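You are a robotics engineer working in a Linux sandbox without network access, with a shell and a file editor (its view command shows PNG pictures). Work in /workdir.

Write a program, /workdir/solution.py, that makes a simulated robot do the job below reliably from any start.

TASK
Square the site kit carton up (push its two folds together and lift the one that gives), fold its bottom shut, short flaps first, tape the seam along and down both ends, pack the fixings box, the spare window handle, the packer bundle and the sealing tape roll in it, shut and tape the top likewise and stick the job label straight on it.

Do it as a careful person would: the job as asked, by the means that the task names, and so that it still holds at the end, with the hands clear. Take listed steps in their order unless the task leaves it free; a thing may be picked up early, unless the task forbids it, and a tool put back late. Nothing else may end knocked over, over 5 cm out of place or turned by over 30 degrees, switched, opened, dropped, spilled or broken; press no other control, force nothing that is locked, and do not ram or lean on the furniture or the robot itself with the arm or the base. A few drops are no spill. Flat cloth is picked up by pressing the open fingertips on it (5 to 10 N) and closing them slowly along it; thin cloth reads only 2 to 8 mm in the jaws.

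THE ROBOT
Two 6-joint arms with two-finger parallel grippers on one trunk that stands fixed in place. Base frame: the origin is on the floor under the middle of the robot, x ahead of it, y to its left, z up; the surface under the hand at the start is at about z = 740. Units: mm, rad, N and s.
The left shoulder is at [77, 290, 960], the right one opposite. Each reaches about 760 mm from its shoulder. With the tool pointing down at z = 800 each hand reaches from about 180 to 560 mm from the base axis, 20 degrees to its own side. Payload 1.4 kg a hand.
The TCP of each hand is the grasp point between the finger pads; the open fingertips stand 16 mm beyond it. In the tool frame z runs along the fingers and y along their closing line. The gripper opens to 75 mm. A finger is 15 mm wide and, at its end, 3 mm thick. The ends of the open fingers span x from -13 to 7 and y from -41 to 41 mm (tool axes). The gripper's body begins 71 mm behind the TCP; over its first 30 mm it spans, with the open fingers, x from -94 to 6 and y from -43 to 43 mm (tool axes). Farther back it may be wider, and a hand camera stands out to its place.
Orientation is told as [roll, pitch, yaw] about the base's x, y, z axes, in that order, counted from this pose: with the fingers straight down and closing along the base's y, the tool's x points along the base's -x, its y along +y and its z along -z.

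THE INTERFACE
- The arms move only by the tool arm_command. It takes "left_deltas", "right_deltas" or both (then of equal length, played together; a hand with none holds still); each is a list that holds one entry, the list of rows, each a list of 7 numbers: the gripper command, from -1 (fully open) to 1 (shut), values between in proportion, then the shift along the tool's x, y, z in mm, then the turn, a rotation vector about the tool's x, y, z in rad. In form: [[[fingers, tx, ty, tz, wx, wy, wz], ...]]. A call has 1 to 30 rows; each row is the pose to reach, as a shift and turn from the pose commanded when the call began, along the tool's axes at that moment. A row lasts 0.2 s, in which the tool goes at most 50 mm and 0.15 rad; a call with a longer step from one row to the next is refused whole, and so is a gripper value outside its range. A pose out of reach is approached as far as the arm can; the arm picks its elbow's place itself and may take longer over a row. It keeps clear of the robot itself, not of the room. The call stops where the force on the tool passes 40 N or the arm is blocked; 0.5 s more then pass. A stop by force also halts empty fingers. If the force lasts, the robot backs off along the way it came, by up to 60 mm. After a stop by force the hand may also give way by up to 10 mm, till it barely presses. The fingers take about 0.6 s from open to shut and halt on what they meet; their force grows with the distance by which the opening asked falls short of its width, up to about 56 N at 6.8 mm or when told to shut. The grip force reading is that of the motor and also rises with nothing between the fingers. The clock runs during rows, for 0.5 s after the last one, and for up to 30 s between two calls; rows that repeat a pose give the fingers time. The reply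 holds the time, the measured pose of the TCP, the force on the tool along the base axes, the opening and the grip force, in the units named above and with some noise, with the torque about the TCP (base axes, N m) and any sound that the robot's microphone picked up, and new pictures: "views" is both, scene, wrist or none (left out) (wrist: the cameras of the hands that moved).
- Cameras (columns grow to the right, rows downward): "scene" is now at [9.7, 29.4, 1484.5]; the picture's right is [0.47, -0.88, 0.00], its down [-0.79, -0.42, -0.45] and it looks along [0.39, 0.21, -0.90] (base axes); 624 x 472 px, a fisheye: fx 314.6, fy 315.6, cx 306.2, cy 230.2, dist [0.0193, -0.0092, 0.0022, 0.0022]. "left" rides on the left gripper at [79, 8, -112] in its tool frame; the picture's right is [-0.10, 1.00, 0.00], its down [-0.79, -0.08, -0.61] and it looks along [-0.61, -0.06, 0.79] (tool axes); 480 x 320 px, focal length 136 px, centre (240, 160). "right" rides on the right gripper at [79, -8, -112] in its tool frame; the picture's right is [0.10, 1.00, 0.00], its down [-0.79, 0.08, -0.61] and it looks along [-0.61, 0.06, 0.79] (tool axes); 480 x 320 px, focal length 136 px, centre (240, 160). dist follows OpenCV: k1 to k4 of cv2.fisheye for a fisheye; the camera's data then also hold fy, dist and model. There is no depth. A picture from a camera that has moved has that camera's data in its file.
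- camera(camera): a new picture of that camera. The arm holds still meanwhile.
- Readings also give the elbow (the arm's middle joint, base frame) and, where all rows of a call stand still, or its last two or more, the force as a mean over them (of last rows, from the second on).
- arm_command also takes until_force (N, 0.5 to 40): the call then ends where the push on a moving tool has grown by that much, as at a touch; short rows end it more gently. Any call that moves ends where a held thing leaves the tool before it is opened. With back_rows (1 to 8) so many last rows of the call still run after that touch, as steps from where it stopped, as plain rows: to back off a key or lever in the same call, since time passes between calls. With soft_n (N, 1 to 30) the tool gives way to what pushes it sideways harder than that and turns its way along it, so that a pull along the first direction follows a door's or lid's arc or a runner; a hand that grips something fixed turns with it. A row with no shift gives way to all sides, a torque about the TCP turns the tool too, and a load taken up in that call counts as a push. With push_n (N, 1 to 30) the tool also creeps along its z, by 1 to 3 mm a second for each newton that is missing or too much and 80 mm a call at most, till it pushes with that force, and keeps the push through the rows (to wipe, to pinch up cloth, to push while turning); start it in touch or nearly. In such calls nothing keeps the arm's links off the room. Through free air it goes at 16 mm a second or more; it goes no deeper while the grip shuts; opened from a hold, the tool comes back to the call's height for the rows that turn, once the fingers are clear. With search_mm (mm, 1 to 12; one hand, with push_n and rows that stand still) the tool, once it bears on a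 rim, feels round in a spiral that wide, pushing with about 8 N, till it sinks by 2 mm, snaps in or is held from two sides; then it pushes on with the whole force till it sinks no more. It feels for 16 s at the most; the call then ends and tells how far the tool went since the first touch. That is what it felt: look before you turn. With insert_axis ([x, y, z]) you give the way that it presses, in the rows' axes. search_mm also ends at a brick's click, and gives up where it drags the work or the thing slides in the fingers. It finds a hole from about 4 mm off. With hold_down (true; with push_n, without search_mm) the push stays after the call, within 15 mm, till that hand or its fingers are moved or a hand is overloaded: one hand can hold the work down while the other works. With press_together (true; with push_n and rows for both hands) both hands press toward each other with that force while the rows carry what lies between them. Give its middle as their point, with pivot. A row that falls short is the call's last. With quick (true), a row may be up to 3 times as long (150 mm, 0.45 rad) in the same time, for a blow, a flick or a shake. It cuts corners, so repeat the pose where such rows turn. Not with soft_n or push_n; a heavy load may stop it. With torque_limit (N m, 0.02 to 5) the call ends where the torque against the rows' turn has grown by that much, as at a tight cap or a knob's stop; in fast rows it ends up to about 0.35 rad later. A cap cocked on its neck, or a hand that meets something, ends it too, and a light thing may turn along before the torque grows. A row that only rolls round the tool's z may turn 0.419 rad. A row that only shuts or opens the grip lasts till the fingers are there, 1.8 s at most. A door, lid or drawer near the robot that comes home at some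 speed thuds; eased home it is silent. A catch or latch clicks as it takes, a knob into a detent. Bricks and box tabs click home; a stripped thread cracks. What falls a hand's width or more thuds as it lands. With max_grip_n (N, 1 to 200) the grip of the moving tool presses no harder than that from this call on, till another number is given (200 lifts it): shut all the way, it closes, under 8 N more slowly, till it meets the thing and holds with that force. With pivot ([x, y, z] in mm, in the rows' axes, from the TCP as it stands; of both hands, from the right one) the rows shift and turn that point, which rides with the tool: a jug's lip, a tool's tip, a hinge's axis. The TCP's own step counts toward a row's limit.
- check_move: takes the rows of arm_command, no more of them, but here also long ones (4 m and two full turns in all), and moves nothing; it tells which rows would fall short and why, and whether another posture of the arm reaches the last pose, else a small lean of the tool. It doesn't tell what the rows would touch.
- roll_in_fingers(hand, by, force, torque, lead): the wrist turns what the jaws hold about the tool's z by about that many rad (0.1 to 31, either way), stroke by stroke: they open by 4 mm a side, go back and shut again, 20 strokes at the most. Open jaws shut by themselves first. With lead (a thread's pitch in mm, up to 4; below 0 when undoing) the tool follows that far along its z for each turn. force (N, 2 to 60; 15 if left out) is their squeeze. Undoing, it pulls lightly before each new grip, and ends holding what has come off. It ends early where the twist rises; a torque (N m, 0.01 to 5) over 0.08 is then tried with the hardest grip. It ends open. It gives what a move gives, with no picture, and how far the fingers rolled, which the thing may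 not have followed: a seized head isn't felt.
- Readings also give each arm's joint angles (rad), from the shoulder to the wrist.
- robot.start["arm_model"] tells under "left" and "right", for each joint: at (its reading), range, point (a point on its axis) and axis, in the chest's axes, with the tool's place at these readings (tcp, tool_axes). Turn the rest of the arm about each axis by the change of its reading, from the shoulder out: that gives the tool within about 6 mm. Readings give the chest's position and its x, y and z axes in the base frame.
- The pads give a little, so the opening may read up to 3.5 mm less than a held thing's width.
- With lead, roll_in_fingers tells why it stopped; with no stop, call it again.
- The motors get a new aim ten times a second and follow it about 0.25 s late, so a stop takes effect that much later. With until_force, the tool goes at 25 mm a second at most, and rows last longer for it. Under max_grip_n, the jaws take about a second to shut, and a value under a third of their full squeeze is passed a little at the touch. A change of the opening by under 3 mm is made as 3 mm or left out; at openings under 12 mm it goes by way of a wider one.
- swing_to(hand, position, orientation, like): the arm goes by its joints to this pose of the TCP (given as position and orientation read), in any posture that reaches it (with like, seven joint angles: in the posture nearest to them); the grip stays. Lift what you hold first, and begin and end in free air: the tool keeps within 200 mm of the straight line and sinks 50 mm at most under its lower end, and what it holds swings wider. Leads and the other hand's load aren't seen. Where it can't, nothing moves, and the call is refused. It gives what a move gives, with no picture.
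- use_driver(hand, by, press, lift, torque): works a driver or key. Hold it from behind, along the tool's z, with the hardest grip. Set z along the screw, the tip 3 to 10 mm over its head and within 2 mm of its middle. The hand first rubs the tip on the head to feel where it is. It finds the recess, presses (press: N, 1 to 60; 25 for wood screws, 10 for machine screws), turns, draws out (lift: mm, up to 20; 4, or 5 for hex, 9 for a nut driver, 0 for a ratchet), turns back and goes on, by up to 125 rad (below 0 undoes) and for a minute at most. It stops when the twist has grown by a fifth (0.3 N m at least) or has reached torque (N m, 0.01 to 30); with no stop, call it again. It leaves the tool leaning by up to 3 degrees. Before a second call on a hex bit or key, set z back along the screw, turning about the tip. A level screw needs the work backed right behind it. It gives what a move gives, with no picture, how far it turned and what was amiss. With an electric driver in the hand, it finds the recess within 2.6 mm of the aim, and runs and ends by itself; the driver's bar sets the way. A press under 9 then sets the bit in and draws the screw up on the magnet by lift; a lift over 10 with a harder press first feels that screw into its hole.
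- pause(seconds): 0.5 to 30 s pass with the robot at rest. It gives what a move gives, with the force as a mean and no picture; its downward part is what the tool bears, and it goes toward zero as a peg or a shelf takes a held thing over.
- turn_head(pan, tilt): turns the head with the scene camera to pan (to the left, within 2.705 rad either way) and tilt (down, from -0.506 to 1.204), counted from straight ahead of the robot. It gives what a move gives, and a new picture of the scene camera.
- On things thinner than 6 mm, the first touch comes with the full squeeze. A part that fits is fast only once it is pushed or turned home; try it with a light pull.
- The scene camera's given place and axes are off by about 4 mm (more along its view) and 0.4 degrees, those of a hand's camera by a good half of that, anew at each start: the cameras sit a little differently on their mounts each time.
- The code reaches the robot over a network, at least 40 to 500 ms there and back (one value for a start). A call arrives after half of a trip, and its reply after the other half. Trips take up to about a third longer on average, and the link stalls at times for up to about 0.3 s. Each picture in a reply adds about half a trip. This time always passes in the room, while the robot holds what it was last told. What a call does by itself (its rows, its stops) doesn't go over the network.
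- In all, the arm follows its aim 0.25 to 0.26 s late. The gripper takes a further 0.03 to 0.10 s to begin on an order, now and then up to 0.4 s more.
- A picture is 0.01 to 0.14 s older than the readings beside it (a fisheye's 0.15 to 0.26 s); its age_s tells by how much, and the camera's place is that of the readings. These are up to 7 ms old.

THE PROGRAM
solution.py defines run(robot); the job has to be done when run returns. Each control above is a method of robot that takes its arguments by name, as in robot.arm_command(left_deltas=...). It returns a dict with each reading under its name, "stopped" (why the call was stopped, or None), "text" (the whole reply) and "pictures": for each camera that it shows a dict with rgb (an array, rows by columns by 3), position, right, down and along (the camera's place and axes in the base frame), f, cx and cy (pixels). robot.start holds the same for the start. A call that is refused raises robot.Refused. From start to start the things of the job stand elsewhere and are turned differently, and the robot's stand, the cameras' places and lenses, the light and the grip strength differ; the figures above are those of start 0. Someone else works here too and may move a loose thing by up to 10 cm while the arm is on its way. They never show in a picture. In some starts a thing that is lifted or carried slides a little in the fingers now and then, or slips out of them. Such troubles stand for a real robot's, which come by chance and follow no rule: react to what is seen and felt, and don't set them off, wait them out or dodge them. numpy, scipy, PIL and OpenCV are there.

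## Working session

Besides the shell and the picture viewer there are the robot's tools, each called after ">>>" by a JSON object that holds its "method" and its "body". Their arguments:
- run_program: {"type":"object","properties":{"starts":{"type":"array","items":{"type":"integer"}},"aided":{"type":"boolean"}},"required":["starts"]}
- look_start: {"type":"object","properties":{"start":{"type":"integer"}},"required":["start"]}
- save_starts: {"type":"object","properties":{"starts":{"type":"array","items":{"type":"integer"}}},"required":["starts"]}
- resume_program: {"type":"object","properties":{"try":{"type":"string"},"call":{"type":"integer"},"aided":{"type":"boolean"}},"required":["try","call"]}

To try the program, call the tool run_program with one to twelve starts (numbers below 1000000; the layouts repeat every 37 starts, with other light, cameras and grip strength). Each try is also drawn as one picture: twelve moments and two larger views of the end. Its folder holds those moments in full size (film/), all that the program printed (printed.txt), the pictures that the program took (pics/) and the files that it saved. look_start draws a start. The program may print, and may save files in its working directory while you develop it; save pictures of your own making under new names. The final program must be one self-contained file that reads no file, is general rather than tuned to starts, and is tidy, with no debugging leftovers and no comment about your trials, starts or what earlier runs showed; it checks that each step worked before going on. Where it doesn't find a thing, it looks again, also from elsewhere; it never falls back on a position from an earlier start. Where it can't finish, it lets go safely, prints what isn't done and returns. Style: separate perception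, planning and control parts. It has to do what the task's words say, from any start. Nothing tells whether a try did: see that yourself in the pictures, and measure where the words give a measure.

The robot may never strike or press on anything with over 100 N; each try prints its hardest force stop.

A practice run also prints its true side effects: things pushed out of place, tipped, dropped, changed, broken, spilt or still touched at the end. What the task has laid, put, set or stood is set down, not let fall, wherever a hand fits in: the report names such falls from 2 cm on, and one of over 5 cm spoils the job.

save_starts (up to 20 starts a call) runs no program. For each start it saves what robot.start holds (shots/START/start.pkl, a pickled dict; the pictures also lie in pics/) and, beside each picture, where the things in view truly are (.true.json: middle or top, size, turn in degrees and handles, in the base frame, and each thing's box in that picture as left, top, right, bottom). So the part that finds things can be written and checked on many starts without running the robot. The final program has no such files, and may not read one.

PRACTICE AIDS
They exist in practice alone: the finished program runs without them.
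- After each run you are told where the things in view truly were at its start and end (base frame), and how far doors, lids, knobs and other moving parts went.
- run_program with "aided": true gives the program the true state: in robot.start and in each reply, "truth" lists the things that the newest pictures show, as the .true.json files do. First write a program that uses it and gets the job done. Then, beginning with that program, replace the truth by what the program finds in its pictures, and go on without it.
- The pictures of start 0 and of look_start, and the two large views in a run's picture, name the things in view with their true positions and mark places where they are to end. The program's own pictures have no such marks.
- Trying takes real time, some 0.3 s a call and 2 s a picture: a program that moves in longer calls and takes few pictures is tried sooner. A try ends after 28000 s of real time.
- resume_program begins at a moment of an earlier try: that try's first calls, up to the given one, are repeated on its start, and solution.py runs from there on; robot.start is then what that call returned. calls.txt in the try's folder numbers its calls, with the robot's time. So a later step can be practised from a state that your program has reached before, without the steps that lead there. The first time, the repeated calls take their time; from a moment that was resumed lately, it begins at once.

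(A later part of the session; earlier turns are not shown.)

```bash
cd /workdir && ls && wc -l prog/*
```

```text
__pycache__
build.sh
dry.py
exp.py
exp_gunpick.py
exp_sq.py
exp_tape1.py
exp_tape2.py
exp_tape3.py
exp_turn.py
mk.sh
mont.py
pics
prog
runs
sheet.py
shots
solution.py
src
start0
tmp
tools_mont.py
tools_tab.py
   21 prog/00_head.py
  136 prog/10_geometry.py
  150 prog/20_arm.py
  117 prog/30_things.py
  349 prog/40_camera.py
   74 prog/50_plan.py
  195 prog/60_control.py
   51 prog/70_job.py
   59 prog/90_dev.py
   13 prog/95_exp.py
 1165 total
```

```bash
cd /workdir && cat prog/00_head.py prog/10_geometry.py prog/20_arm.py
```

```text
"""Erects, packs, tapes and labels the site kit carton.

The file has these parts: geometry; models of the robot and of the things; perception;
planning; control; and the job, which ties them together. Lengths are in mm, forces in N,
joint angles in rad and all other angles in degrees.
"""

import functools
import itertools
import math
from collections import namedtuple

import cv2
import numpy as np
from scipy.optimize import minimize
from scipy.spatial.distance import cdist
from scipy.spatial.transform import Rotation

TABLE = 740.0


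# --------------------------------------------------------------------------------------
# Geometry
# --------------------------------------------------------------------------------------

UP = np.array([0.0, 0.0, 1.0])
TOOL_DOWN = np.diag([-1.0, 1.0, -1.0])
CORNERS = np.array(list(itertools.product((-1.0, 1.0), repeat=3)))

Pose = namedtuple("Pose", "p R")
Box = namedtuple("Box", "centre axes half")
Spot = namedtuple("Spot", "x y yaw")  # a place on the bench, yaw in degrees


def sin(degrees):
    return math.sin(math.radians(degrees))


def cos(degrees):
    return math.cos(math.radians(degrees))


def wrap(degrees, period=360.0):
    return (degrees + period / 2) % period - period / 2


def cross(a, b):
    return np.array([a[1] * b[2] - a[2] * b[1], a[2] * b[0] - a[0] * b[2],
                     a[0] * b[1] - a[1] * b[0]])


def unit(v):
    return np.asarray(v, float) / np.linalg.norm(v)


def heading(degrees):
    return np.array([cos(degrees), sin(degrees), 0.0])


def bearing(v):
    return math.degrees(math.atan2(v[1], v[0]))


def about_z(degrees):
    return np.array([heading(degrees), heading(degrees + 90), UP]).T


def about_x(degrees):
    c, s = cos(degrees), sin(degrees)
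    return np.array([[1, 0, 0], [0, c, -s], [0, s, c]])


def about_y(degrees):
    c, s = cos(degrees), sin(degrees)
    return np.array([[c, 0, s], [0, 1, 0], [-s, 0, c]])


def rotation(vector):
    return cv2.Rodrigues(np.asarray(vector, float))[0]


def turn_between(a, b):
    """The rotation vector, in the axes a, that leads to the axes b."""
    return Rotation.from_matrix(a.T @ b).as_rotvec()


def tool_axes(along, closing):
    """Tool axes with the fingers along one vector, closing as near as can be along another."""
    z = unit(along)
    y = unit(closing - np.dot(closing, z) * z)
    return np.array([cross(y, z), y, z]).T


def pose_of(spot, z=TABLE):
    return Pose(np.array([spot.x, spot.y, z]), about_z(spot.yaw))


def point(frame, *local):
    return frame.p + frame.R @ np.array(local, float)


def compose(frame, local):
    return Pose(point(frame, *local.p), frame.R @ local.R)


def seen_from(frame, pose):
    return Pose(frame.R.T @ (pose.p - frame.p), frame.R.T @ pose.R)


def raised(pose, height):
    return Pose(pose.p + height * UP, pose.R)


def blend(a, b, t):
    return Pose(a.p + (b.p - a.p) * t, a.R @ rotation(turn_between(a.R, b.R) * t))


def between(a, b, t):
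    return Spot(*(np.array(a) + (np.array(b) - np.array(a)) * t))


def apart(a, b):
    return math.hypot(a[0] - b[0], a[1] - b[1])


def block(frame, low, high):
    """The box between two corners that are given in a frame."""
    low, high = np.array(low, float), np.array(high, float)
    return Box(point(frame, *(low + high) / 2), frame.R, np.abs(high - low) / 2)


def corners(box):
    return box.centre + (CORNERS * box.half) @ box.axes.T


def gap_to_boxes(balls, boxes):
    """The least distance of balls (rows of x, y, z, radius) from boxes; below 0 if they overlap."""
    if not len(boxes) or not len(balls):
        return math.inf
    centres, axes, halves = (np.array(part) for part in zip(*boxes))
    out = np.abs((balls[None, :, :3] - centres[:, None]) @ axes) - halves[:, None]
    distance = np.linalg.norm(np.maximum(out, 0), axis=2) + np.minimum(out.max(axis=2), 0)
    return float((distance - balls[:, 3]).min())


def gap_between_balls(a, b):
    return float((cdist(a[:, :3], b[:, :3]) - a[:, 3:] - b[:, 3]).min())


def gap_on_bench(a, b):
    """How far two boxes are apart seen from above, along the edge that parts them best."""
    ways = np.hstack([a.axes, b.axes])[:2].T
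    ways = np.array([unit(way) for way in ways if np.linalg.norm(way) > 0.5])
    sa, sb = corners(a)[:, :2] @ ways.T, corners(b)[:, :2] @ ways.T
    return float(np.maximum(sa.min(0) - sb.max(0), sb.min(0) - sa.max(0)).max())


# --------------------------------------------------------------------------------------
# Model of the robot
# --------------------------------------------------------------------------------------

SIDE = {"left": 1.0, "right": -1.0}
OTHER = {"left": "right", "right": "left"}
LIMITS = np.array([[-2.583, 3.019], [-1.536, 2.059], [0.45, 3.054],
                   [-1.536, 1.536], [0.035, 3.107], [-2.059, 2.059]])
STIFFNESS = np.array([80.0, 80.0, 80.0, 10.0, 10.0, 10.0])  # N m per rad
UPPER_ARM, FOREARM, ELBOW_OFFSET, WRIST_LINK = 264.0, 245.0, 60.0, 74.0
WRIST_TO_TCP = np.array([44.0, 0.0, 166.3])
FINGERTIP = np.array([-3.0, 0.0, 16.0])
WIDE_OPEN = 75.0
FRICTION = np.array([10.0, 22.0, 20.0, 18.0, 14.0, 10.0])  # the joints' dead bands, in mrad


def shoulder(hand):
    return np.array([60.0, 300.0 * SIDE[hand], 960.0])


def inverse(hand, pose):
    """Joint angles for a pose; the elbow's angle passes its limit if the pose is too far off."""
    x, z = pose.R[:, 0], pose.R[:, 2]
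    wrist = pose.p - pose.R @ WRIST_TO_TCP - shoulder(hand)
    swing = math.atan2(wrist[1], wrist[0])
    out = np.array([math.cos(swing), math.sin(swing), 0.0])
    aside = math.asin(max(-1.0, min(1.0, z[1] * out[0] - z[0] * out[1])))
    pitch = math.atan2(-z[2], z @ out)
    if pitch < -2:
        pitch += 2 * math.pi
    r = math.hypot(wrist[0], wrist[1]) - 20.0 - WRIST_LINK * math.cos(pitch)
    h = wrist[2] + WRIST_LINK * math.sin(pitch)
    a, b = UPPER_ARM, math.hypot(FOREARM, ELBOW_OFFSET)
    d = min(max(math.hypot(r, h), 20.0), a + b - 0.01)
    lift = math.atan2(r, h) - math.acos((a * a + d * d - b * b) / (2 * a * d))
    elbow = (math.pi - math.acos((a * a + b * b - d * d) / (2 * a * b))
             + math.atan2(ELBOW_OFFSET, FOREARM))
    flex = pitch - (lift + elbow - math.pi / 2)
    elbow -= max(0.0, math.hypot(r, h) - d) / 200
    unrolled = -math.sin(pitch) * out - math.cos(pitch) * UP
    roll = math.atan2(cross(unrolled, x) @ z, unrolled @ x)
    s = SIDE[hand]
    return np.array([-s * swing, lift, elbow, flex, math.pi / 2 + s * aside, -s * roll])


def chain(hand, q):
    """The tool's pose, and a point on and the direction of each joint's axis."""
    s = SIDE[hand]
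    out = np.array([math.cos(q[0]), -s * math.sin(q[0]), 0.0])
    across = np.array([-out[1], out[0], 0.0])

    def way(pitch):
        return math.cos(pitch) * out - math.sin(pitch) * UP

    fore = q[1] + q[2] - math.pi / 2
    pitch, aside, roll = fore + q[3], s * (q[4] - math.pi / 2), -s * q[5]
    root = shoulder(hand) + 20.0 * out
    elbow = root + UPPER_ARM * way(q[1] - math.pi / 2)
    flexor = elbow + FOREARM * way(fore) + ELBOW_OFFSET * way(fore - math.pi / 2)
    wrist = flexor + WRIST_LINK * way(pitch)
    z = math.cos(aside) * way(pitch) + math.sin(aside) * across
    unrolled = way(pitch + math.pi / 2)
    x = math.cos(roll) * unrolled + math.sin(roll) * cross(z, unrolled)
    R = np.array([x, cross(z, x), z]).T
    points = np.array([shoulder(hand), root, elbow, flexor, wrist, wrist])
    axes = np.array([-s * UP, across, across, across, -s * unrolled, -s * z])
    return Pose(wrist + R @ WRIST_TO_TCP, R), points, axes


def resting(hand):
    return Pose(np.array([130.0, 570.0 * SIDE[hand], 1010.0]), about_z(75 * SIDE[hand]) @ TOOL_DOWN)


def forward(hand, q):
    return chain(hand, q)[0]


def joint_margin(q):
    return float(np.minimum(q - LIMITS[:, 0], LIMITS[:, 1] - q).min())


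def within_limits(q):
    return np.clip(q, LIMITS[:, 0] + 0.015, LIMITS[:, 1] - 0.015)


def reachable(hand, pose):
    """The pose itself, or a near one that keeps inside the joints' limits."""
    q = inverse(hand, pose)
    return pose if joint_margin(q) > 0.01 else forward(hand, within_limits(q))


def give(hand, q, at):
    """How far each joint gives way, per newton along each axis, when the tool pushes at a point."""
    _, points, axes = chain(hand, q)
    return np.cross(axes, at - points) / 1000 / STIFFNESS[:, None]


class Calibration(namedtuple("Calibration", "joints shift mount")):
    """What has to be added to an arm's joint readings, to its place and to its camera's pose."""

    SPREAD = np.array([0.03] * 6 + [4.0] * 3 + [2.0] * 3 + [0.004] * 3)

    @classmethod
    def of(cls, values):
        return cls(values[:6], values[6:9], Pose(values[9:12], rotation(values[12:])))

    def tool(self, hand, q):
        p, R = forward(hand, q + self.joints)
        return Pose(p + self.shift, R)

    def readings(self, hand, pose):
        return inverse(hand, Pose(pose.p - self.shift, pose.R)) - self.joints


FINGER_BALLS = np.array([(-3, 1, 11, 5), (-8, 2, 4, 6), (1, 2, 2, 5), (-13, 3, -8, 9), (-2, 3, -9, 8),
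                         (-22, 5, -22, 12), (-6, 5, -23, 11), (-42, 8, -38, 15), (-10, 8, -42, 15),
                         (-70, 8, -56, 14)], float)
PALM_BALLS = np.array([(x, y, -80, 22) for x in (-16, -44, -72) for y in (-21, 21)]
                      + [(-44, 0, z, 31) for z in (-115, -140, -165)]
                      + [(90, 0, -120, 16), (62, 0, -118, 7), (38, 0, -116, 7), (14, 0, -114, 9)],
                      float)


def hand_balls(opening):
    finger = FINGER_BALLS + [0, opening / 2, 0, 0]
    return np.vstack([finger, finger * [1, -1, 1, 1], PALM_BALLS])


def carried_by(pose, balls):
    return np.hstack([pose.p + balls[:, :3] @ pose.R.T, balls[:, 3:]])


def arm_balls(hand, q, on_tool):
    """Balls that fill the arm, after those that ride on its tool."""
    pose, (_, root, elbow, flexor, wrist, _), axes = chain(hand, q)
    back, link = SIDE[hand] * axes[4], unit(wrist - flexor)
    offset = cross(unit(flexor - elbow), axes[1])
    balls = [(*wrist + back * d - link * e, r)
             for d, e, r in ((35, 0, 32), (60, 0, 31), (60, 35, 28), (35, 60, 30), (0, 74, 40))]
    balls += [(*elbow + (flexor - elbow) * t + offset * 30 * (1 - t), r)
              for t, r in zip(np.linspace(0, 0.85, 7), (58, 52, 42, 36, 34, 34, 34))]
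    balls += [(*root + (elbow - root) * t, r)
              for t, r in zip(np.linspace(0.2, 0.85, 5), (45, 42, 42, 45, 52))]
    return np.vstack([carried_by(pose, on_tool), balls])




BASE = Pose(np.zeros(3), np.eye(3))
TRUNK = [block(BASE, (-100, -420, 860), (160, 420, 895)), block(BASE, (-40, -40, 890), (45, 40, 1550))]
```

```bash
cd /workdir && cat prog/30_things.py prog/40_camera.py
```

```text
# --------------------------------------------------------------------------------------
# Models of the things
# --------------------------------------------------------------------------------------

Solid = namedtuple("Solid", "colour points")  # convex
Kind = namedtuple("Kind", "name build yaws")  # build(*angles) gives its solids

ANY_WAY, EITHER_END, ROUND, FACING = range(-180, 180, 10), range(-110, 70, 10), (0,), range(-40, 41, 8)

LENGTH, WIDTH, HEIGHT, FLAP, CARD = 220.0, 150.0, 96.0, 74.5, 3.5
SHORT_HINGE = 44.0  # above the middle of the walls
FEEDER_HEIGHT = 75.0
LABEL_LENGTH, LABEL_WIDTH = 114.0, 76.0


def prism(colour, outline, low, high):
    return Solid(colour, np.array([(x, y, z) for x, y in outline for z in (low, high)], float))


def cuboid(colour, xs, ys, zs):
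    return prism(colour, list(itertools.product(xs, ys)), *zs)


def drum(colour, x, y, radius, zs):
    outline = [(x + radius * cos(a), y + radius * sin(a)) for a in range(0, 360, 20)]
    return prism(colour, outline, *zs)


def rigid(name, yaws, *solids):
    return Kind(name, lambda: solids, yaws)


def folds(angle):
    """The four folds of the lying carton, from the one that stays to the one that gives."""
    rise = WIDTH * np.array([cos(angle), 0.0, sin(angle)])
    stays, below = np.array([-LENGTH / 2, 0, CARD]), np.array([LENGTH / 2, 0, CARD])
    return stays, stays + rise, below, below + rise


def lying_carton(angle):
    outward = np.array([(-1, 0, -1), (-1, 0, 1), (1, 0, -1), (1, 0, 1)]) * [sin(angle), 0, 1] * CARD
    return [Solid("warm", np.array([fold + (0, end * (HEIGHT / 2 + FLAP), 0)
                                    for fold in folds(angle) + outward for end in (-1, 1)]))]


def flap_axes(end, angle):
    """Along a flap and out of its outer face; the flap stands on the wall that faces `end`."""
    return cos(angle) * UP - sin(angle) * end, cos(angle) * end + sin(angle) * UP


def standing_carton(middle, *angles):
    """Walls with their middle at that height; flaps on the +x, -x, +y and -y wall."""
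    x, y = LENGTH / 2 + CARD, WIDTH / 2 + CARD
    solids = [cuboid("warm", (-x, x), (-y, y), (0, middle + HEIGHT / 2))]
    for facing, angle in zip((0, 180, 90, 270), angles):
        end, across = heading(facing), heading(facing + 90)
        out, up, wide = ((LENGTH / 2, SHORT_HINGE, WIDTH / 2 - 2) if facing % 180 == 0
                         else (WIDTH / 2, HEIGHT / 2, LENGTH / 2))
        along, face = flap_axes(end, angle)
        hinge = out * end + (middle + up) * UP
        solids.append(Solid("warm", hinge + (CORNERS + (1, 0, 1))
                            @ np.array([FLAP / 2 * along, wide * across, CARD / 2 * face])))
    return solids


WALL_MIDDLE = {"upside down": HEIGHT / 2 + FLAP + 1.5, "upright": HEIGHT / 2 + CARD}
LYING = Kind("carton", lying_carton, ANY_WAY)
UPSIDE_DOWN = Kind("carton", functools.partial(standing_carton, WALL_MIDDLE["upside down"]), EITHER_END)
UPRIGHT = Kind("carton", functools.partial(standing_carton, WALL_MIDDLE["upright"]), EITHER_END)

FIXINGS = rigid("fixings box", EITHER_END, cuboid("warm", (-55, 55), (-25, 25), (0, 32)))
HANDLE = rigid("window handle", ANY_WAY,
               cuboid("warm", (-71, -7), (10, 20), (0, 18)),
               cuboid("warm", (-46, -31), (-6, 10), (2, 16)),
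               prism("warm", [(-48, -5), (-47, -19), (60, -11), (71, -5), (58, 1)], 0, 18))
BUNDLE = rigid("packer bundle", EITHER_END, cuboid("green", (-50, 50), (-14.5, 14.5), (0, 24)))
ROLL = rigid("sealing tape roll", ROUND, drum("dark", 0, 0, 27, (0, 20)))
GUN = rigid("tape gun", ANY_WAY,
            cuboid("red", (-153, -28), (-28, -5), (14, 44)),
            drum("warm", 31.5, 7, 55, (5, 55)),
            drum("dark", 141.5, -50.5, 12, (4, 56)))
FEEDER = rigid("label feeder", ANY_WAY,
               cuboid("dark", (-23, 84), (-59, 59), (0, FEEDER_HEIGHT - 1)),
               cuboid("white", (-LABEL_LENGTH / 2, LABEL_LENGTH / 2),
                      (-LABEL_WIDTH / 2, LABEL_WIDTH / 2), (FEEDER_HEIGHT - 1, FEEDER_HEIGHT)))
LEAFLET = rigid("leaflet", FACING,
                cuboid("white", (-96, 96), (-210, 210), (0, 3)),
                Solid("white", np.array([(x + thick, y, z) for x, z in ((-96, 0), (40, 265))
                                         for y in (-210, 210) for thick in (0, 4)], float)))
BENCH_DEPTH, BENCH_WIDTH = 691.0, 1329.0
BENCH = rigid("bench", FACING, cuboid("bench", (-BENCH_DEPTH / 2, BENCH_DEPTH / 2),
                                   (-BENCH_WIDTH / 2, BENCH_WIDTH / 2), (-0.1, 0)))


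class Thing(namedtuple("Thing", "kind spot angles", defaults=[()])):
    """A thing at its place on the bench, with the angles of its folds if it has any."""

    @property
    def frame(self):
        return pose_of(self.spot)

    def solids(self):
        p, R = self.frame
        return [Solid(colour, p + points @ R.T) for colour, points in self.kind.build(*self.angles)]

    def boxes(self):
        return [block(self.frame, points.min(0), points.max(0))
                for _, points in self.kind.build(*self.angles)]

    def moved(self, spot):
        return self._replace(spot=spot)


def overhang(bench, points):
    """How far points lie beyond the bench's green top; below 0 inside it."""
    local = np.abs((points - bench.frame.p) @ bench.frame.R)
    return np.maximum(local[..., 0] - BENCH_DEPTH / 2, local[..., 1] - BENCH_WIDTH / 2)
# --------------------------------------------------------------------------------------
# Perception
# --------------------------------------------------------------------------------------

class Camera:
    """A pinhole or fisheye camera at a place in the base frame."""

    def __init__(self, pose, focal, centre, distortion=None):
        self.pose, self.focal, self.centre = pose, np.array(focal, float), np.array(centre, float)
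        self.distortion = distortion

    @classmethod
    def of(cls, picture):
        axes = np.array([picture["right"], picture["down"], picture["along"]], float).T
        u, _, v = np.linalg.svd(axes)
        return cls(Pose(np.array(picture["position"], float), u @ v),
                   (picture["f"], picture.get("fy", picture["f"])), (picture["cx"], picture["cy"]),
                   picture["dist"] if picture.get("model") == "fisheye" else None)

    def at(self, pose):
        return Camera(pose, self.focal, self.centre, self.distortion)

    def project(self, points):
        local = (points - self.pose.p) @ self.pose.R
        if self.distortion is None:
            return local[..., :2] / np.maximum(local[..., 2:], 1e-3) * self.focal + self.centre
        r = np.maximum(np.linalg.norm(local[..., :2], axis=-1, keepdims=True), 1e-9)
        angle = np.arctan2(r, local[..., 2:])
        bent = angle * np.polyval([*self.distortion[::-1], 1.0], angle ** 2)
        return local[..., :2] * bent / r * self.focal + self.centre


def ramp(value, low, high):
    return (value - low) / (high - low)


def least(*values):
    return functools.reduce(np.minimum, values)


def sample(image, pixels):
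    flat = np.clip(pixels, -1e4, 1e4).astype(np.float32).reshape(-1, pixels.shape[-2], 2)
    values = cv2.remap(image, flat, None, cv2.INTER_LINEAR, borderMode=cv2.BORDER_REPLICATE)
    return values.reshape(pixels.shape[:-1] + image.shape[2:])


def level_grid(xs, ys, z):
    x, y = np.meshgrid(xs, ys, indexing="ij")
    return np.stack([x, y, np.full(x.shape, z)], axis=-1)


class Picture:
    """A picture, its camera, the balls that stand for the arms, and how well each pixel
    matches each of the colours that things have, judged against the bench's own green."""

    def __init__(self, rgb, camera, arms, tint=None):
        self.rgb = cv2.GaussianBlur(np.asarray(rgb, np.float32), (0, 0), 0.6)
        self.camera, self.arms = camera, arms
        self.tint = self.bench_tint(tint)
        r, g, b = np.moveaxis(self.rgb / self.tint, 2, 0)
        self.light = (r + g + b) / 3
        dim = np.clip(self.light, 0.25, 1.0)
        warm, purple = (r - b) / (0.4 + 0.6 * dim), (r + b - 2 * g) / dim
        self.colours = {  # 0 or less where it is not that colour, 1 or more where it surely is
            "warm": ramp(warm, 0.05, 0.19),
            "red": ramp((r - g) / (0.4 + 0.6 * dim), 0.25, 0.5),
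            "green": least(ramp(-purple * dim, 0.05, 0.22), ramp(g - r, -0.02, 0.03)),
            "dark": least(ramp(6 * purple - self.light - 2 * warm, -0.68, -0.33),
                          ramp(warm, 0.25, 0.15), ramp(self.light, 1.15, 1.02)),
            "white": least(ramp(self.light, 0.92, 1.12), ramp(purple, 0.005, 0.055),
                           ramp(warm - purple, 0.15, 0.08)),
            "bench": least(ramp(np.abs(warm), 0.15, 0.06), ramp(np.abs(purple), 0.11, 0.04),
                           ramp(self.light, 0.3, 0.45))}

    def bench_tint(self, otherwise):
        """The commonest greenish colour where the bench is."""
        points = level_grid(np.arange(300, 760, 8), np.arange(-760, 400, 8), TABLE).reshape(-1, 3)
        points = points[self.shows(points)]
        if len(points) > 100:
            seen = sample(self.rgb, self.camera.project(points)) + 1
            hue = np.log(seen[:, [0, 2]] / seen[:, 1:2])
            likely = (hue[:, 0] < 0.04) & (hue.sum(1) < -0.02) & (hue[:, 0] > -0.3) & (seen[:, 1] > 60)
            if likely.sum() > 100:
                seen, hue = seen[likely], hue[likely]
                tried = hue[::len(hue) // 100]
                common = tried[(cdist(tried, hue) < 0.025).sum(1).argmax()]
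                return np.median(seen[np.linalg.norm(hue - common, axis=1) < 0.04], axis=0)
        return np.median(self.rgb, axis=(0, 1)) + 1 if otherwise is None else otherwise

    def shows(self, points):
        """Which points are in the picture and not behind an arm."""
        pixels = self.camera.project(points)
        inside = np.all((pixels > 3) & (pixels < np.array(self.rgb.shape[1::-1]) - 4), axis=-1)
        rays, centres = points - self.camera.pose.p, self.arms[:, :3] - self.camera.pose.p
        far = np.linalg.norm(rays, axis=-1, keepdims=True)
        along = np.clip((rays / far) @ centres.T, 0, far)
        squared = (centres ** 2).sum(1) - along * (2 * (rays / far) @ centres.T - along)
        return inside & np.all(squared > (self.arms[:, 3] + 6) ** 2, axis=-1)


class Outline:
    """Points along the outline of some solids as a picture shows them, each between two corners."""

    def __init__(self, picture, solids, others=()):
        eye = picture.camera.pose.p
        points = np.vstack([solid.points for solid in solids])
        towards = -UP if eye[2] > points[:, 2].max() + 40 else unit(points.mean(0) - eye)
        axes = tool_axes(towards, np.array([0.6, 0.7, 0.4]))

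        def flat(places):
            local = (places - eye) @ axes
            return (local[:, :2] / np.maximum(local[:, 2:], 1.0)).astype(np.float32)

        shapes = list(solids) + [s for s in others if np.all((s.points - eye) @ towards > 10)]
        hulls = [cv2.convexHull(flat(s.points), returnPoints=False)[:, 0] for s in shapes]
        firsts = np.cumsum([0] + [len(solid.points) for solid in solids])
        rows = []
        for k, (solid, hull) in enumerate(zip(solids, hulls)):
            for i, j in zip(hull + firsts[k], np.roll(hull, -1) + firsts[k]):
                seen = np.linalg.norm(cross(unit(points[i] - eye), unit(points[j] - eye)))
                count = int(seen * picture.camera.focal[0] / 2.5 + 0.7)
                rows += [(k, i, j, (n + 0.5) / count) for n in range(count)]
        rows = np.array(rows).reshape(-1, 4)
        self.solid, self.start, self.end = rows[:, :3].T.astype(int)
        self.share = rows[:, 3:]
        places = self.places(solids)
        keep = picture.shows(places)
        far = [np.linalg.norm(s.points.mean(0) - eye) for s in shapes]
        for k, (shape, hull) in enumerate(zip(shapes, hulls)):
            alike = np.array([s.colour == shape.colour or (s.colour != "white" if k < len(solids) else
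                                                         s.colour == "bench" or far[k] < far[n])
                              for n, s in enumerate(solids)])
            keep &= ~(alike[self.solid] & (self.solid != k) & within(
                flat(shape.points)[hull], flat(places), 2 / picture.camera.focal[0]))
        self.solid, self.start, self.end, self.share = (
            part[keep] for part in (self.solid, self.start, self.end, self.share))

    def places(self, solids, further=0.0):
        points = np.vstack([solid.points for solid in solids])
        return points[self.start] + (points[self.end] - points[self.start]) * (self.share + further)


def within(polygon, points, margin):
    edges = np.roll(polygon, -1, axis=0) - polygon
    outward = edges[:, ::-1] * (1, -1) / np.maximum(np.linalg.norm(edges, axis=1)[:, None], 1e-9)
    return np.all(points @ outward.T - (polygon * outward).sum(1) < margin, axis=1)


def find_edges(picture, outline, solids, camera, reach):
    """For each point of an outline: the outward normal, the pixel along it where the solid's
    colour ends, and whether it clearly does."""
    pixels = camera.project(outline.places(solids))
    along = camera.project(outline.places(solids, 0.01)) - pixels
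    normals = along[:, ::-1] * (1, -1) / np.maximum(np.linalg.norm(along, axis=1)[:, None], 1e-9)
    steps = np.arange(-reach - 4, reach + 4.1, 0.5)
    lines = pixels[:, None] + normals[:, None] * steps[:, None]
    match = np.zeros(lines.shape[:2], np.float32)
    for k in set(outline.solid):
        mine = outline.solid == k
        match[mine] = sample(picture.colours[solids[k].colour], lines[mine])
    kernel = np.array([[1, 1, 1, 1, 1, 0.5, 0, -0.5, -1, -1, -1, -1, -1]], np.float32) / 5.5
    fall = cv2.filter2D(np.clip(match, 0, 1), -1, kernel)
    best = (fall - 0.35 * (steps / (reach + 2)) ** 2)[:, 8:-8].argmax(axis=1) + 8
    change = np.gradient(sample(picture.rgb, lines), axis=1)
    change = (change ** 2).sum(axis=2) + 8 * ((change - change.mean(2, keepdims=True)) ** 2).sum(axis=2)
    steep, offset = change * np.maximum(-np.gradient(match, axis=1), 0) + 1e-9, steps[best]
    for _ in range(2):
        weights = steep * (np.abs(steps - offset[:, None]) < 2.1)
        offset = weights @ steps / weights.sum(1)
    return normals, pixels + normals * offset[:, None], fall[np.arange(len(best)), best] > 0.35


Fit = namedtuple("Fit", "values support points")


def fit_outlines(views, guess, spread, reaches):
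    """Adjusts values, which are known to about `spread`, until outlines lie on their edges.

    Each view is a picture, a function from the values to its camera and the solids, and the
    other solids about. The support is the share of outline points that end up on an edge.
    """
    guess, spread = np.array(guess, float), np.array(spread, float)
    values, misses, clear = guess.copy(), np.zeros(0), np.zeros(0, bool)
    for reach in reaches:
        slopes, misses, clear = [], [], []
        for picture, scene, others in views:
            camera, solids = scene(values)
            picture.camera = camera
            outline = Outline(picture, solids, others)
            if not len(outline.solid):
                continue
            normals, edges, found = find_edges(picture, outline, solids, camera, reach)
            offsets = []
            for change in (0, *np.diag(spread / 100)):
                camera, solids = scene(values + change)
                offsets.append(((camera.project(outline.places(solids)) - edges) * normals).sum(1))
            slopes.append((np.array(offsets[1:]) - offsets[0]).T * 100)
            misses.append(offsets[0])
            clear.append(found)
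        if not misses:
            return Fit(guess, 0.0, 0)
        slopes, misses, clear = np.vstack(slopes), np.hstack(misses), np.hstack(clear)
        step = np.zeros(len(values))
        for scale in np.geomspace(reach, max(reach / 5, 0.8), 5):
            weights = clear / (1 + ((misses + slopes @ step) / scale) ** 2) ** 2 / (4 + scale ** 2)
            step = np.linalg.solve((slopes.T * weights) @ slopes + np.eye(len(step)),
                                   (guess - values) / spread - (slopes.T * weights) @ misses)
        values, misses = values + step * spread, misses + slopes @ step
    return Fit(values, float(np.mean(clear & (np.abs(misses) < 1.6))), len(misses))


def solids_of(things):
    return [solid for thing in things for solid in thing.solids()]


def refine(pictures, thing, others, shift=12.0, turn=8.0):
    """The thing where the pictures show it, from a fair guess, and how well it fits there."""
    def changed(values):
        return Thing(thing.kind, Spot(*values[:3]), tuple(values[3:]))

    def scene(camera):
        return lambda values: (camera, changed(values).solids())

    fold = 0.1 if thing.kind is LYING and thing.angles[0] < 5 else 8.0
    fit = fit_outlines([(p, scene(p.camera), solids_of(others)) for p in pictures],
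                       [*thing.spot, *thing.angles],
                       [shift, shift, 1e-3 if thing.kind.yaws == ROUND else turn] + [fold] * len(thing.angles),
                       (9, 6, 4, 3, 3))
    return changed(fit.values), fit


CELL = 4.0


def cast(solids, eye, z, origin, size):
    """Masks, by colour, of the shadows that solids throw from the eye onto a level grid."""
    masks = {}
    for colour, points in solids:
        shadow = eye[:2] + (points[:, :2] - eye[:2]) * (z - eye[2]) / (points[:, 2:] - eye[2])
        hull = cv2.convexHull(np.round((shadow - origin)[:, ::-1] * 16 / CELL).astype(np.int32))
        for mask in masks.values():
            cv2.fillConvexPoly(mask, hull, 0.0, shift=4)
        cv2.fillConvexPoly(masks.setdefault(colour, np.zeros(size, np.float32)), hull, 1.0, shift=4)
    return masks


def search(picture, thing, others, bench, radius, yaws):
    """The likeliest place of a thing within a radius: its colours, with the bench around them."""
    eye = picture.camera.pose.p
    points = np.vstack([solid.points for solid in thing.solids()])
    z, here = points[:, 2].mean(), np.array(thing.spot[:2])
    half = int((1.25 * np.linalg.norm(points[:, :2] - here, axis=1).max() + 30) / CELL)
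    steps = np.arange(-half - int(radius / CELL), half + int(radius / CELL) + 1) * CELL
    grid = level_grid(here[0] + steps, here[1] + steps, z)
    taken = sum(cast(solids_of(others), eye, z, grid[0, 0, :2], grid.shape[:2]).values(),
                np.zeros(grid.shape[:2], np.float32))
    known = picture.shows(grid) & (cv2.dilate(taken, np.ones((3, 3))) == 0)
    pixels = picture.camera.project(grid)

    def seen(colour, otherwise):
        match = np.clip(sample(picture.colours[colour], pixels), 0, 1)
        return np.where(known, match, otherwise).astype(np.float32)

    inside = {colour: seen(colour, 0.25) for colour, _ in thing.solids()}
    around = seen("bench", 0.6)
    off_bench = overhang(bench, grid[half:-half, half:-half]) > 0
    best = (-1.0, None)
    for yaw in yaws:
        turned = thing.moved(thing.spot._replace(yaw=yaw))
        masks = cast(turned.solids(), eye, z, here - half * CELL, (2 * half + 1,) * 2)
        whole = sum(masks.values())
        ring = cv2.dilate(whole, np.ones((7, 7))) - cv2.dilate(whole, np.ones((3, 3)))
        score = cv2.matchTemplate(around, ring / ring.sum(), cv2.TM_CCORR)
        for colour, mask in masks.items():
            score += 1.5 * cv2.matchTemplate(inside[colour], mask / whole.sum(), cv2.TM_CCORR)
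        score[off_bench] = 0
        cell = np.array(np.unravel_index(score.argmax(), score.shape))
        if score.max() > best[0]:
            best = score.max(), Spot(*(here + (cell - int(radius / CELL)) * CELL), yaw)
    return thing.moved(best[1]), best[0] / 2.5


def find_bench(picture):
    """The bench by its front and left rim; its known size also sets the head camera right."""
    grid = level_grid(np.arange(100, 1100, CELL), np.arange(-900, 760, CELL), TABLE)
    green = sample(picture.colours["bench"], picture.camera.project(grid)) > 0.5
    _, regions = cv2.connectedComponents(cv2.morphologyEx(green.astype(np.uint8), cv2.MORPH_OPEN,
                                                          np.ones((4, 4))), connectivity=4)
    ahead = regions[np.abs(grid[..., 1]) < 250]
    top = grid[regions == np.bincount(ahead[ahead > 0], minlength=2).argmax()]
    front, left = np.percentile(top[:, 0], 1) - 5, np.percentile(top[:, 1], 99) + 8
    camera = picture.camera

    def scene(values):
        eye = Pose(camera.pose.p + values[3] * UP, rotation([*values[4:], 0]) @ camera.pose.R)
        return camera.at(eye), Thing(BENCH, Spot(*values[:3])).solids()

    guess = [front + BENCH_DEPTH / 2, left - BENCH_WIDTH / 2, 0, 0, 0, 0]
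    fit = fit_outlines([(picture, scene, [])], guess, [20, 20, 3, 7, 0.008, 0.008], (12, 8, 5, 3, 3))
    picture.camera = scene(fit.values)[0]
    return Thing(BENCH, Spot(*fit.values[:3])), fit


def fit_hand(hand, sightings, things):
    """A hand's calibration from its pictures of known things.

    A sighting is a picture, the joint readings and the camera's pose on the tool.
    """
    def scene(camera, q, on_tool, solids):
        def seen(values):
            calibration = Calibration.of(values)
            eye = compose(compose(calibration.tool(hand, q), on_tool), calibration.mount)
            return camera.at(eye), solids
        return seen

    views = [(picture, scene(picture.camera, q, on_tool, thing.solids()),
              solids_of(other for other in things if other is not thing and other.kind is not BENCH))
             for picture, q, on_tool in sightings for thing in things if thing.kind is not LEAFLET]
    fit = fit_outlines(views, np.zeros(15), Calibration.SPREAD, (22, 16, 10, 6, 4, 3))
    return Calibration.of(fit.values), fit


def slots_favour(picture, flat):
    """How much darker the flat carton is where its slots should be than where they would be
    if it lay the other way round."""
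    def darkest(x):
        places = np.array([[point(flat.frame, x + dx, side * y, 8) for dx in range(-12, 13, 2)]
                           for side in (-1, 1) for y in range(55, 116, 4)])
        light = sample(picture.light, picture.camera.project(places))[picture.shows(places).all(1)]
        return np.mean(np.median(light, axis=1) - light.min(axis=1)) if len(light) else 0.0

    return darkest(WIDTH - LENGTH / 2) - darkest(LENGTH / 2)


def turned_round(flat):
    return flat.moved(Spot(*point(flat.frame, WIDTH, 0, 0)[:2], wrap(flat.spot.yaw + 180)))


def fits(fit):
    return fit.points >= 12 and fit.support >= 0.5


def find(picture, thing, others, bench, radius):
    """Searches for a thing around its place, however it is turned. None if it is not seen."""
    if radius > 200:
        thing, _ = search(picture, thing, others, bench, radius, thing.kind.yaws)
    thing, score = search(picture, thing, others, bench, 40 if radius > 200 else radius, thing.kind.yaws)
    thing, fit = refine([picture], thing, others)
    return thing if fits(fit) and score > 0.45 else None
```

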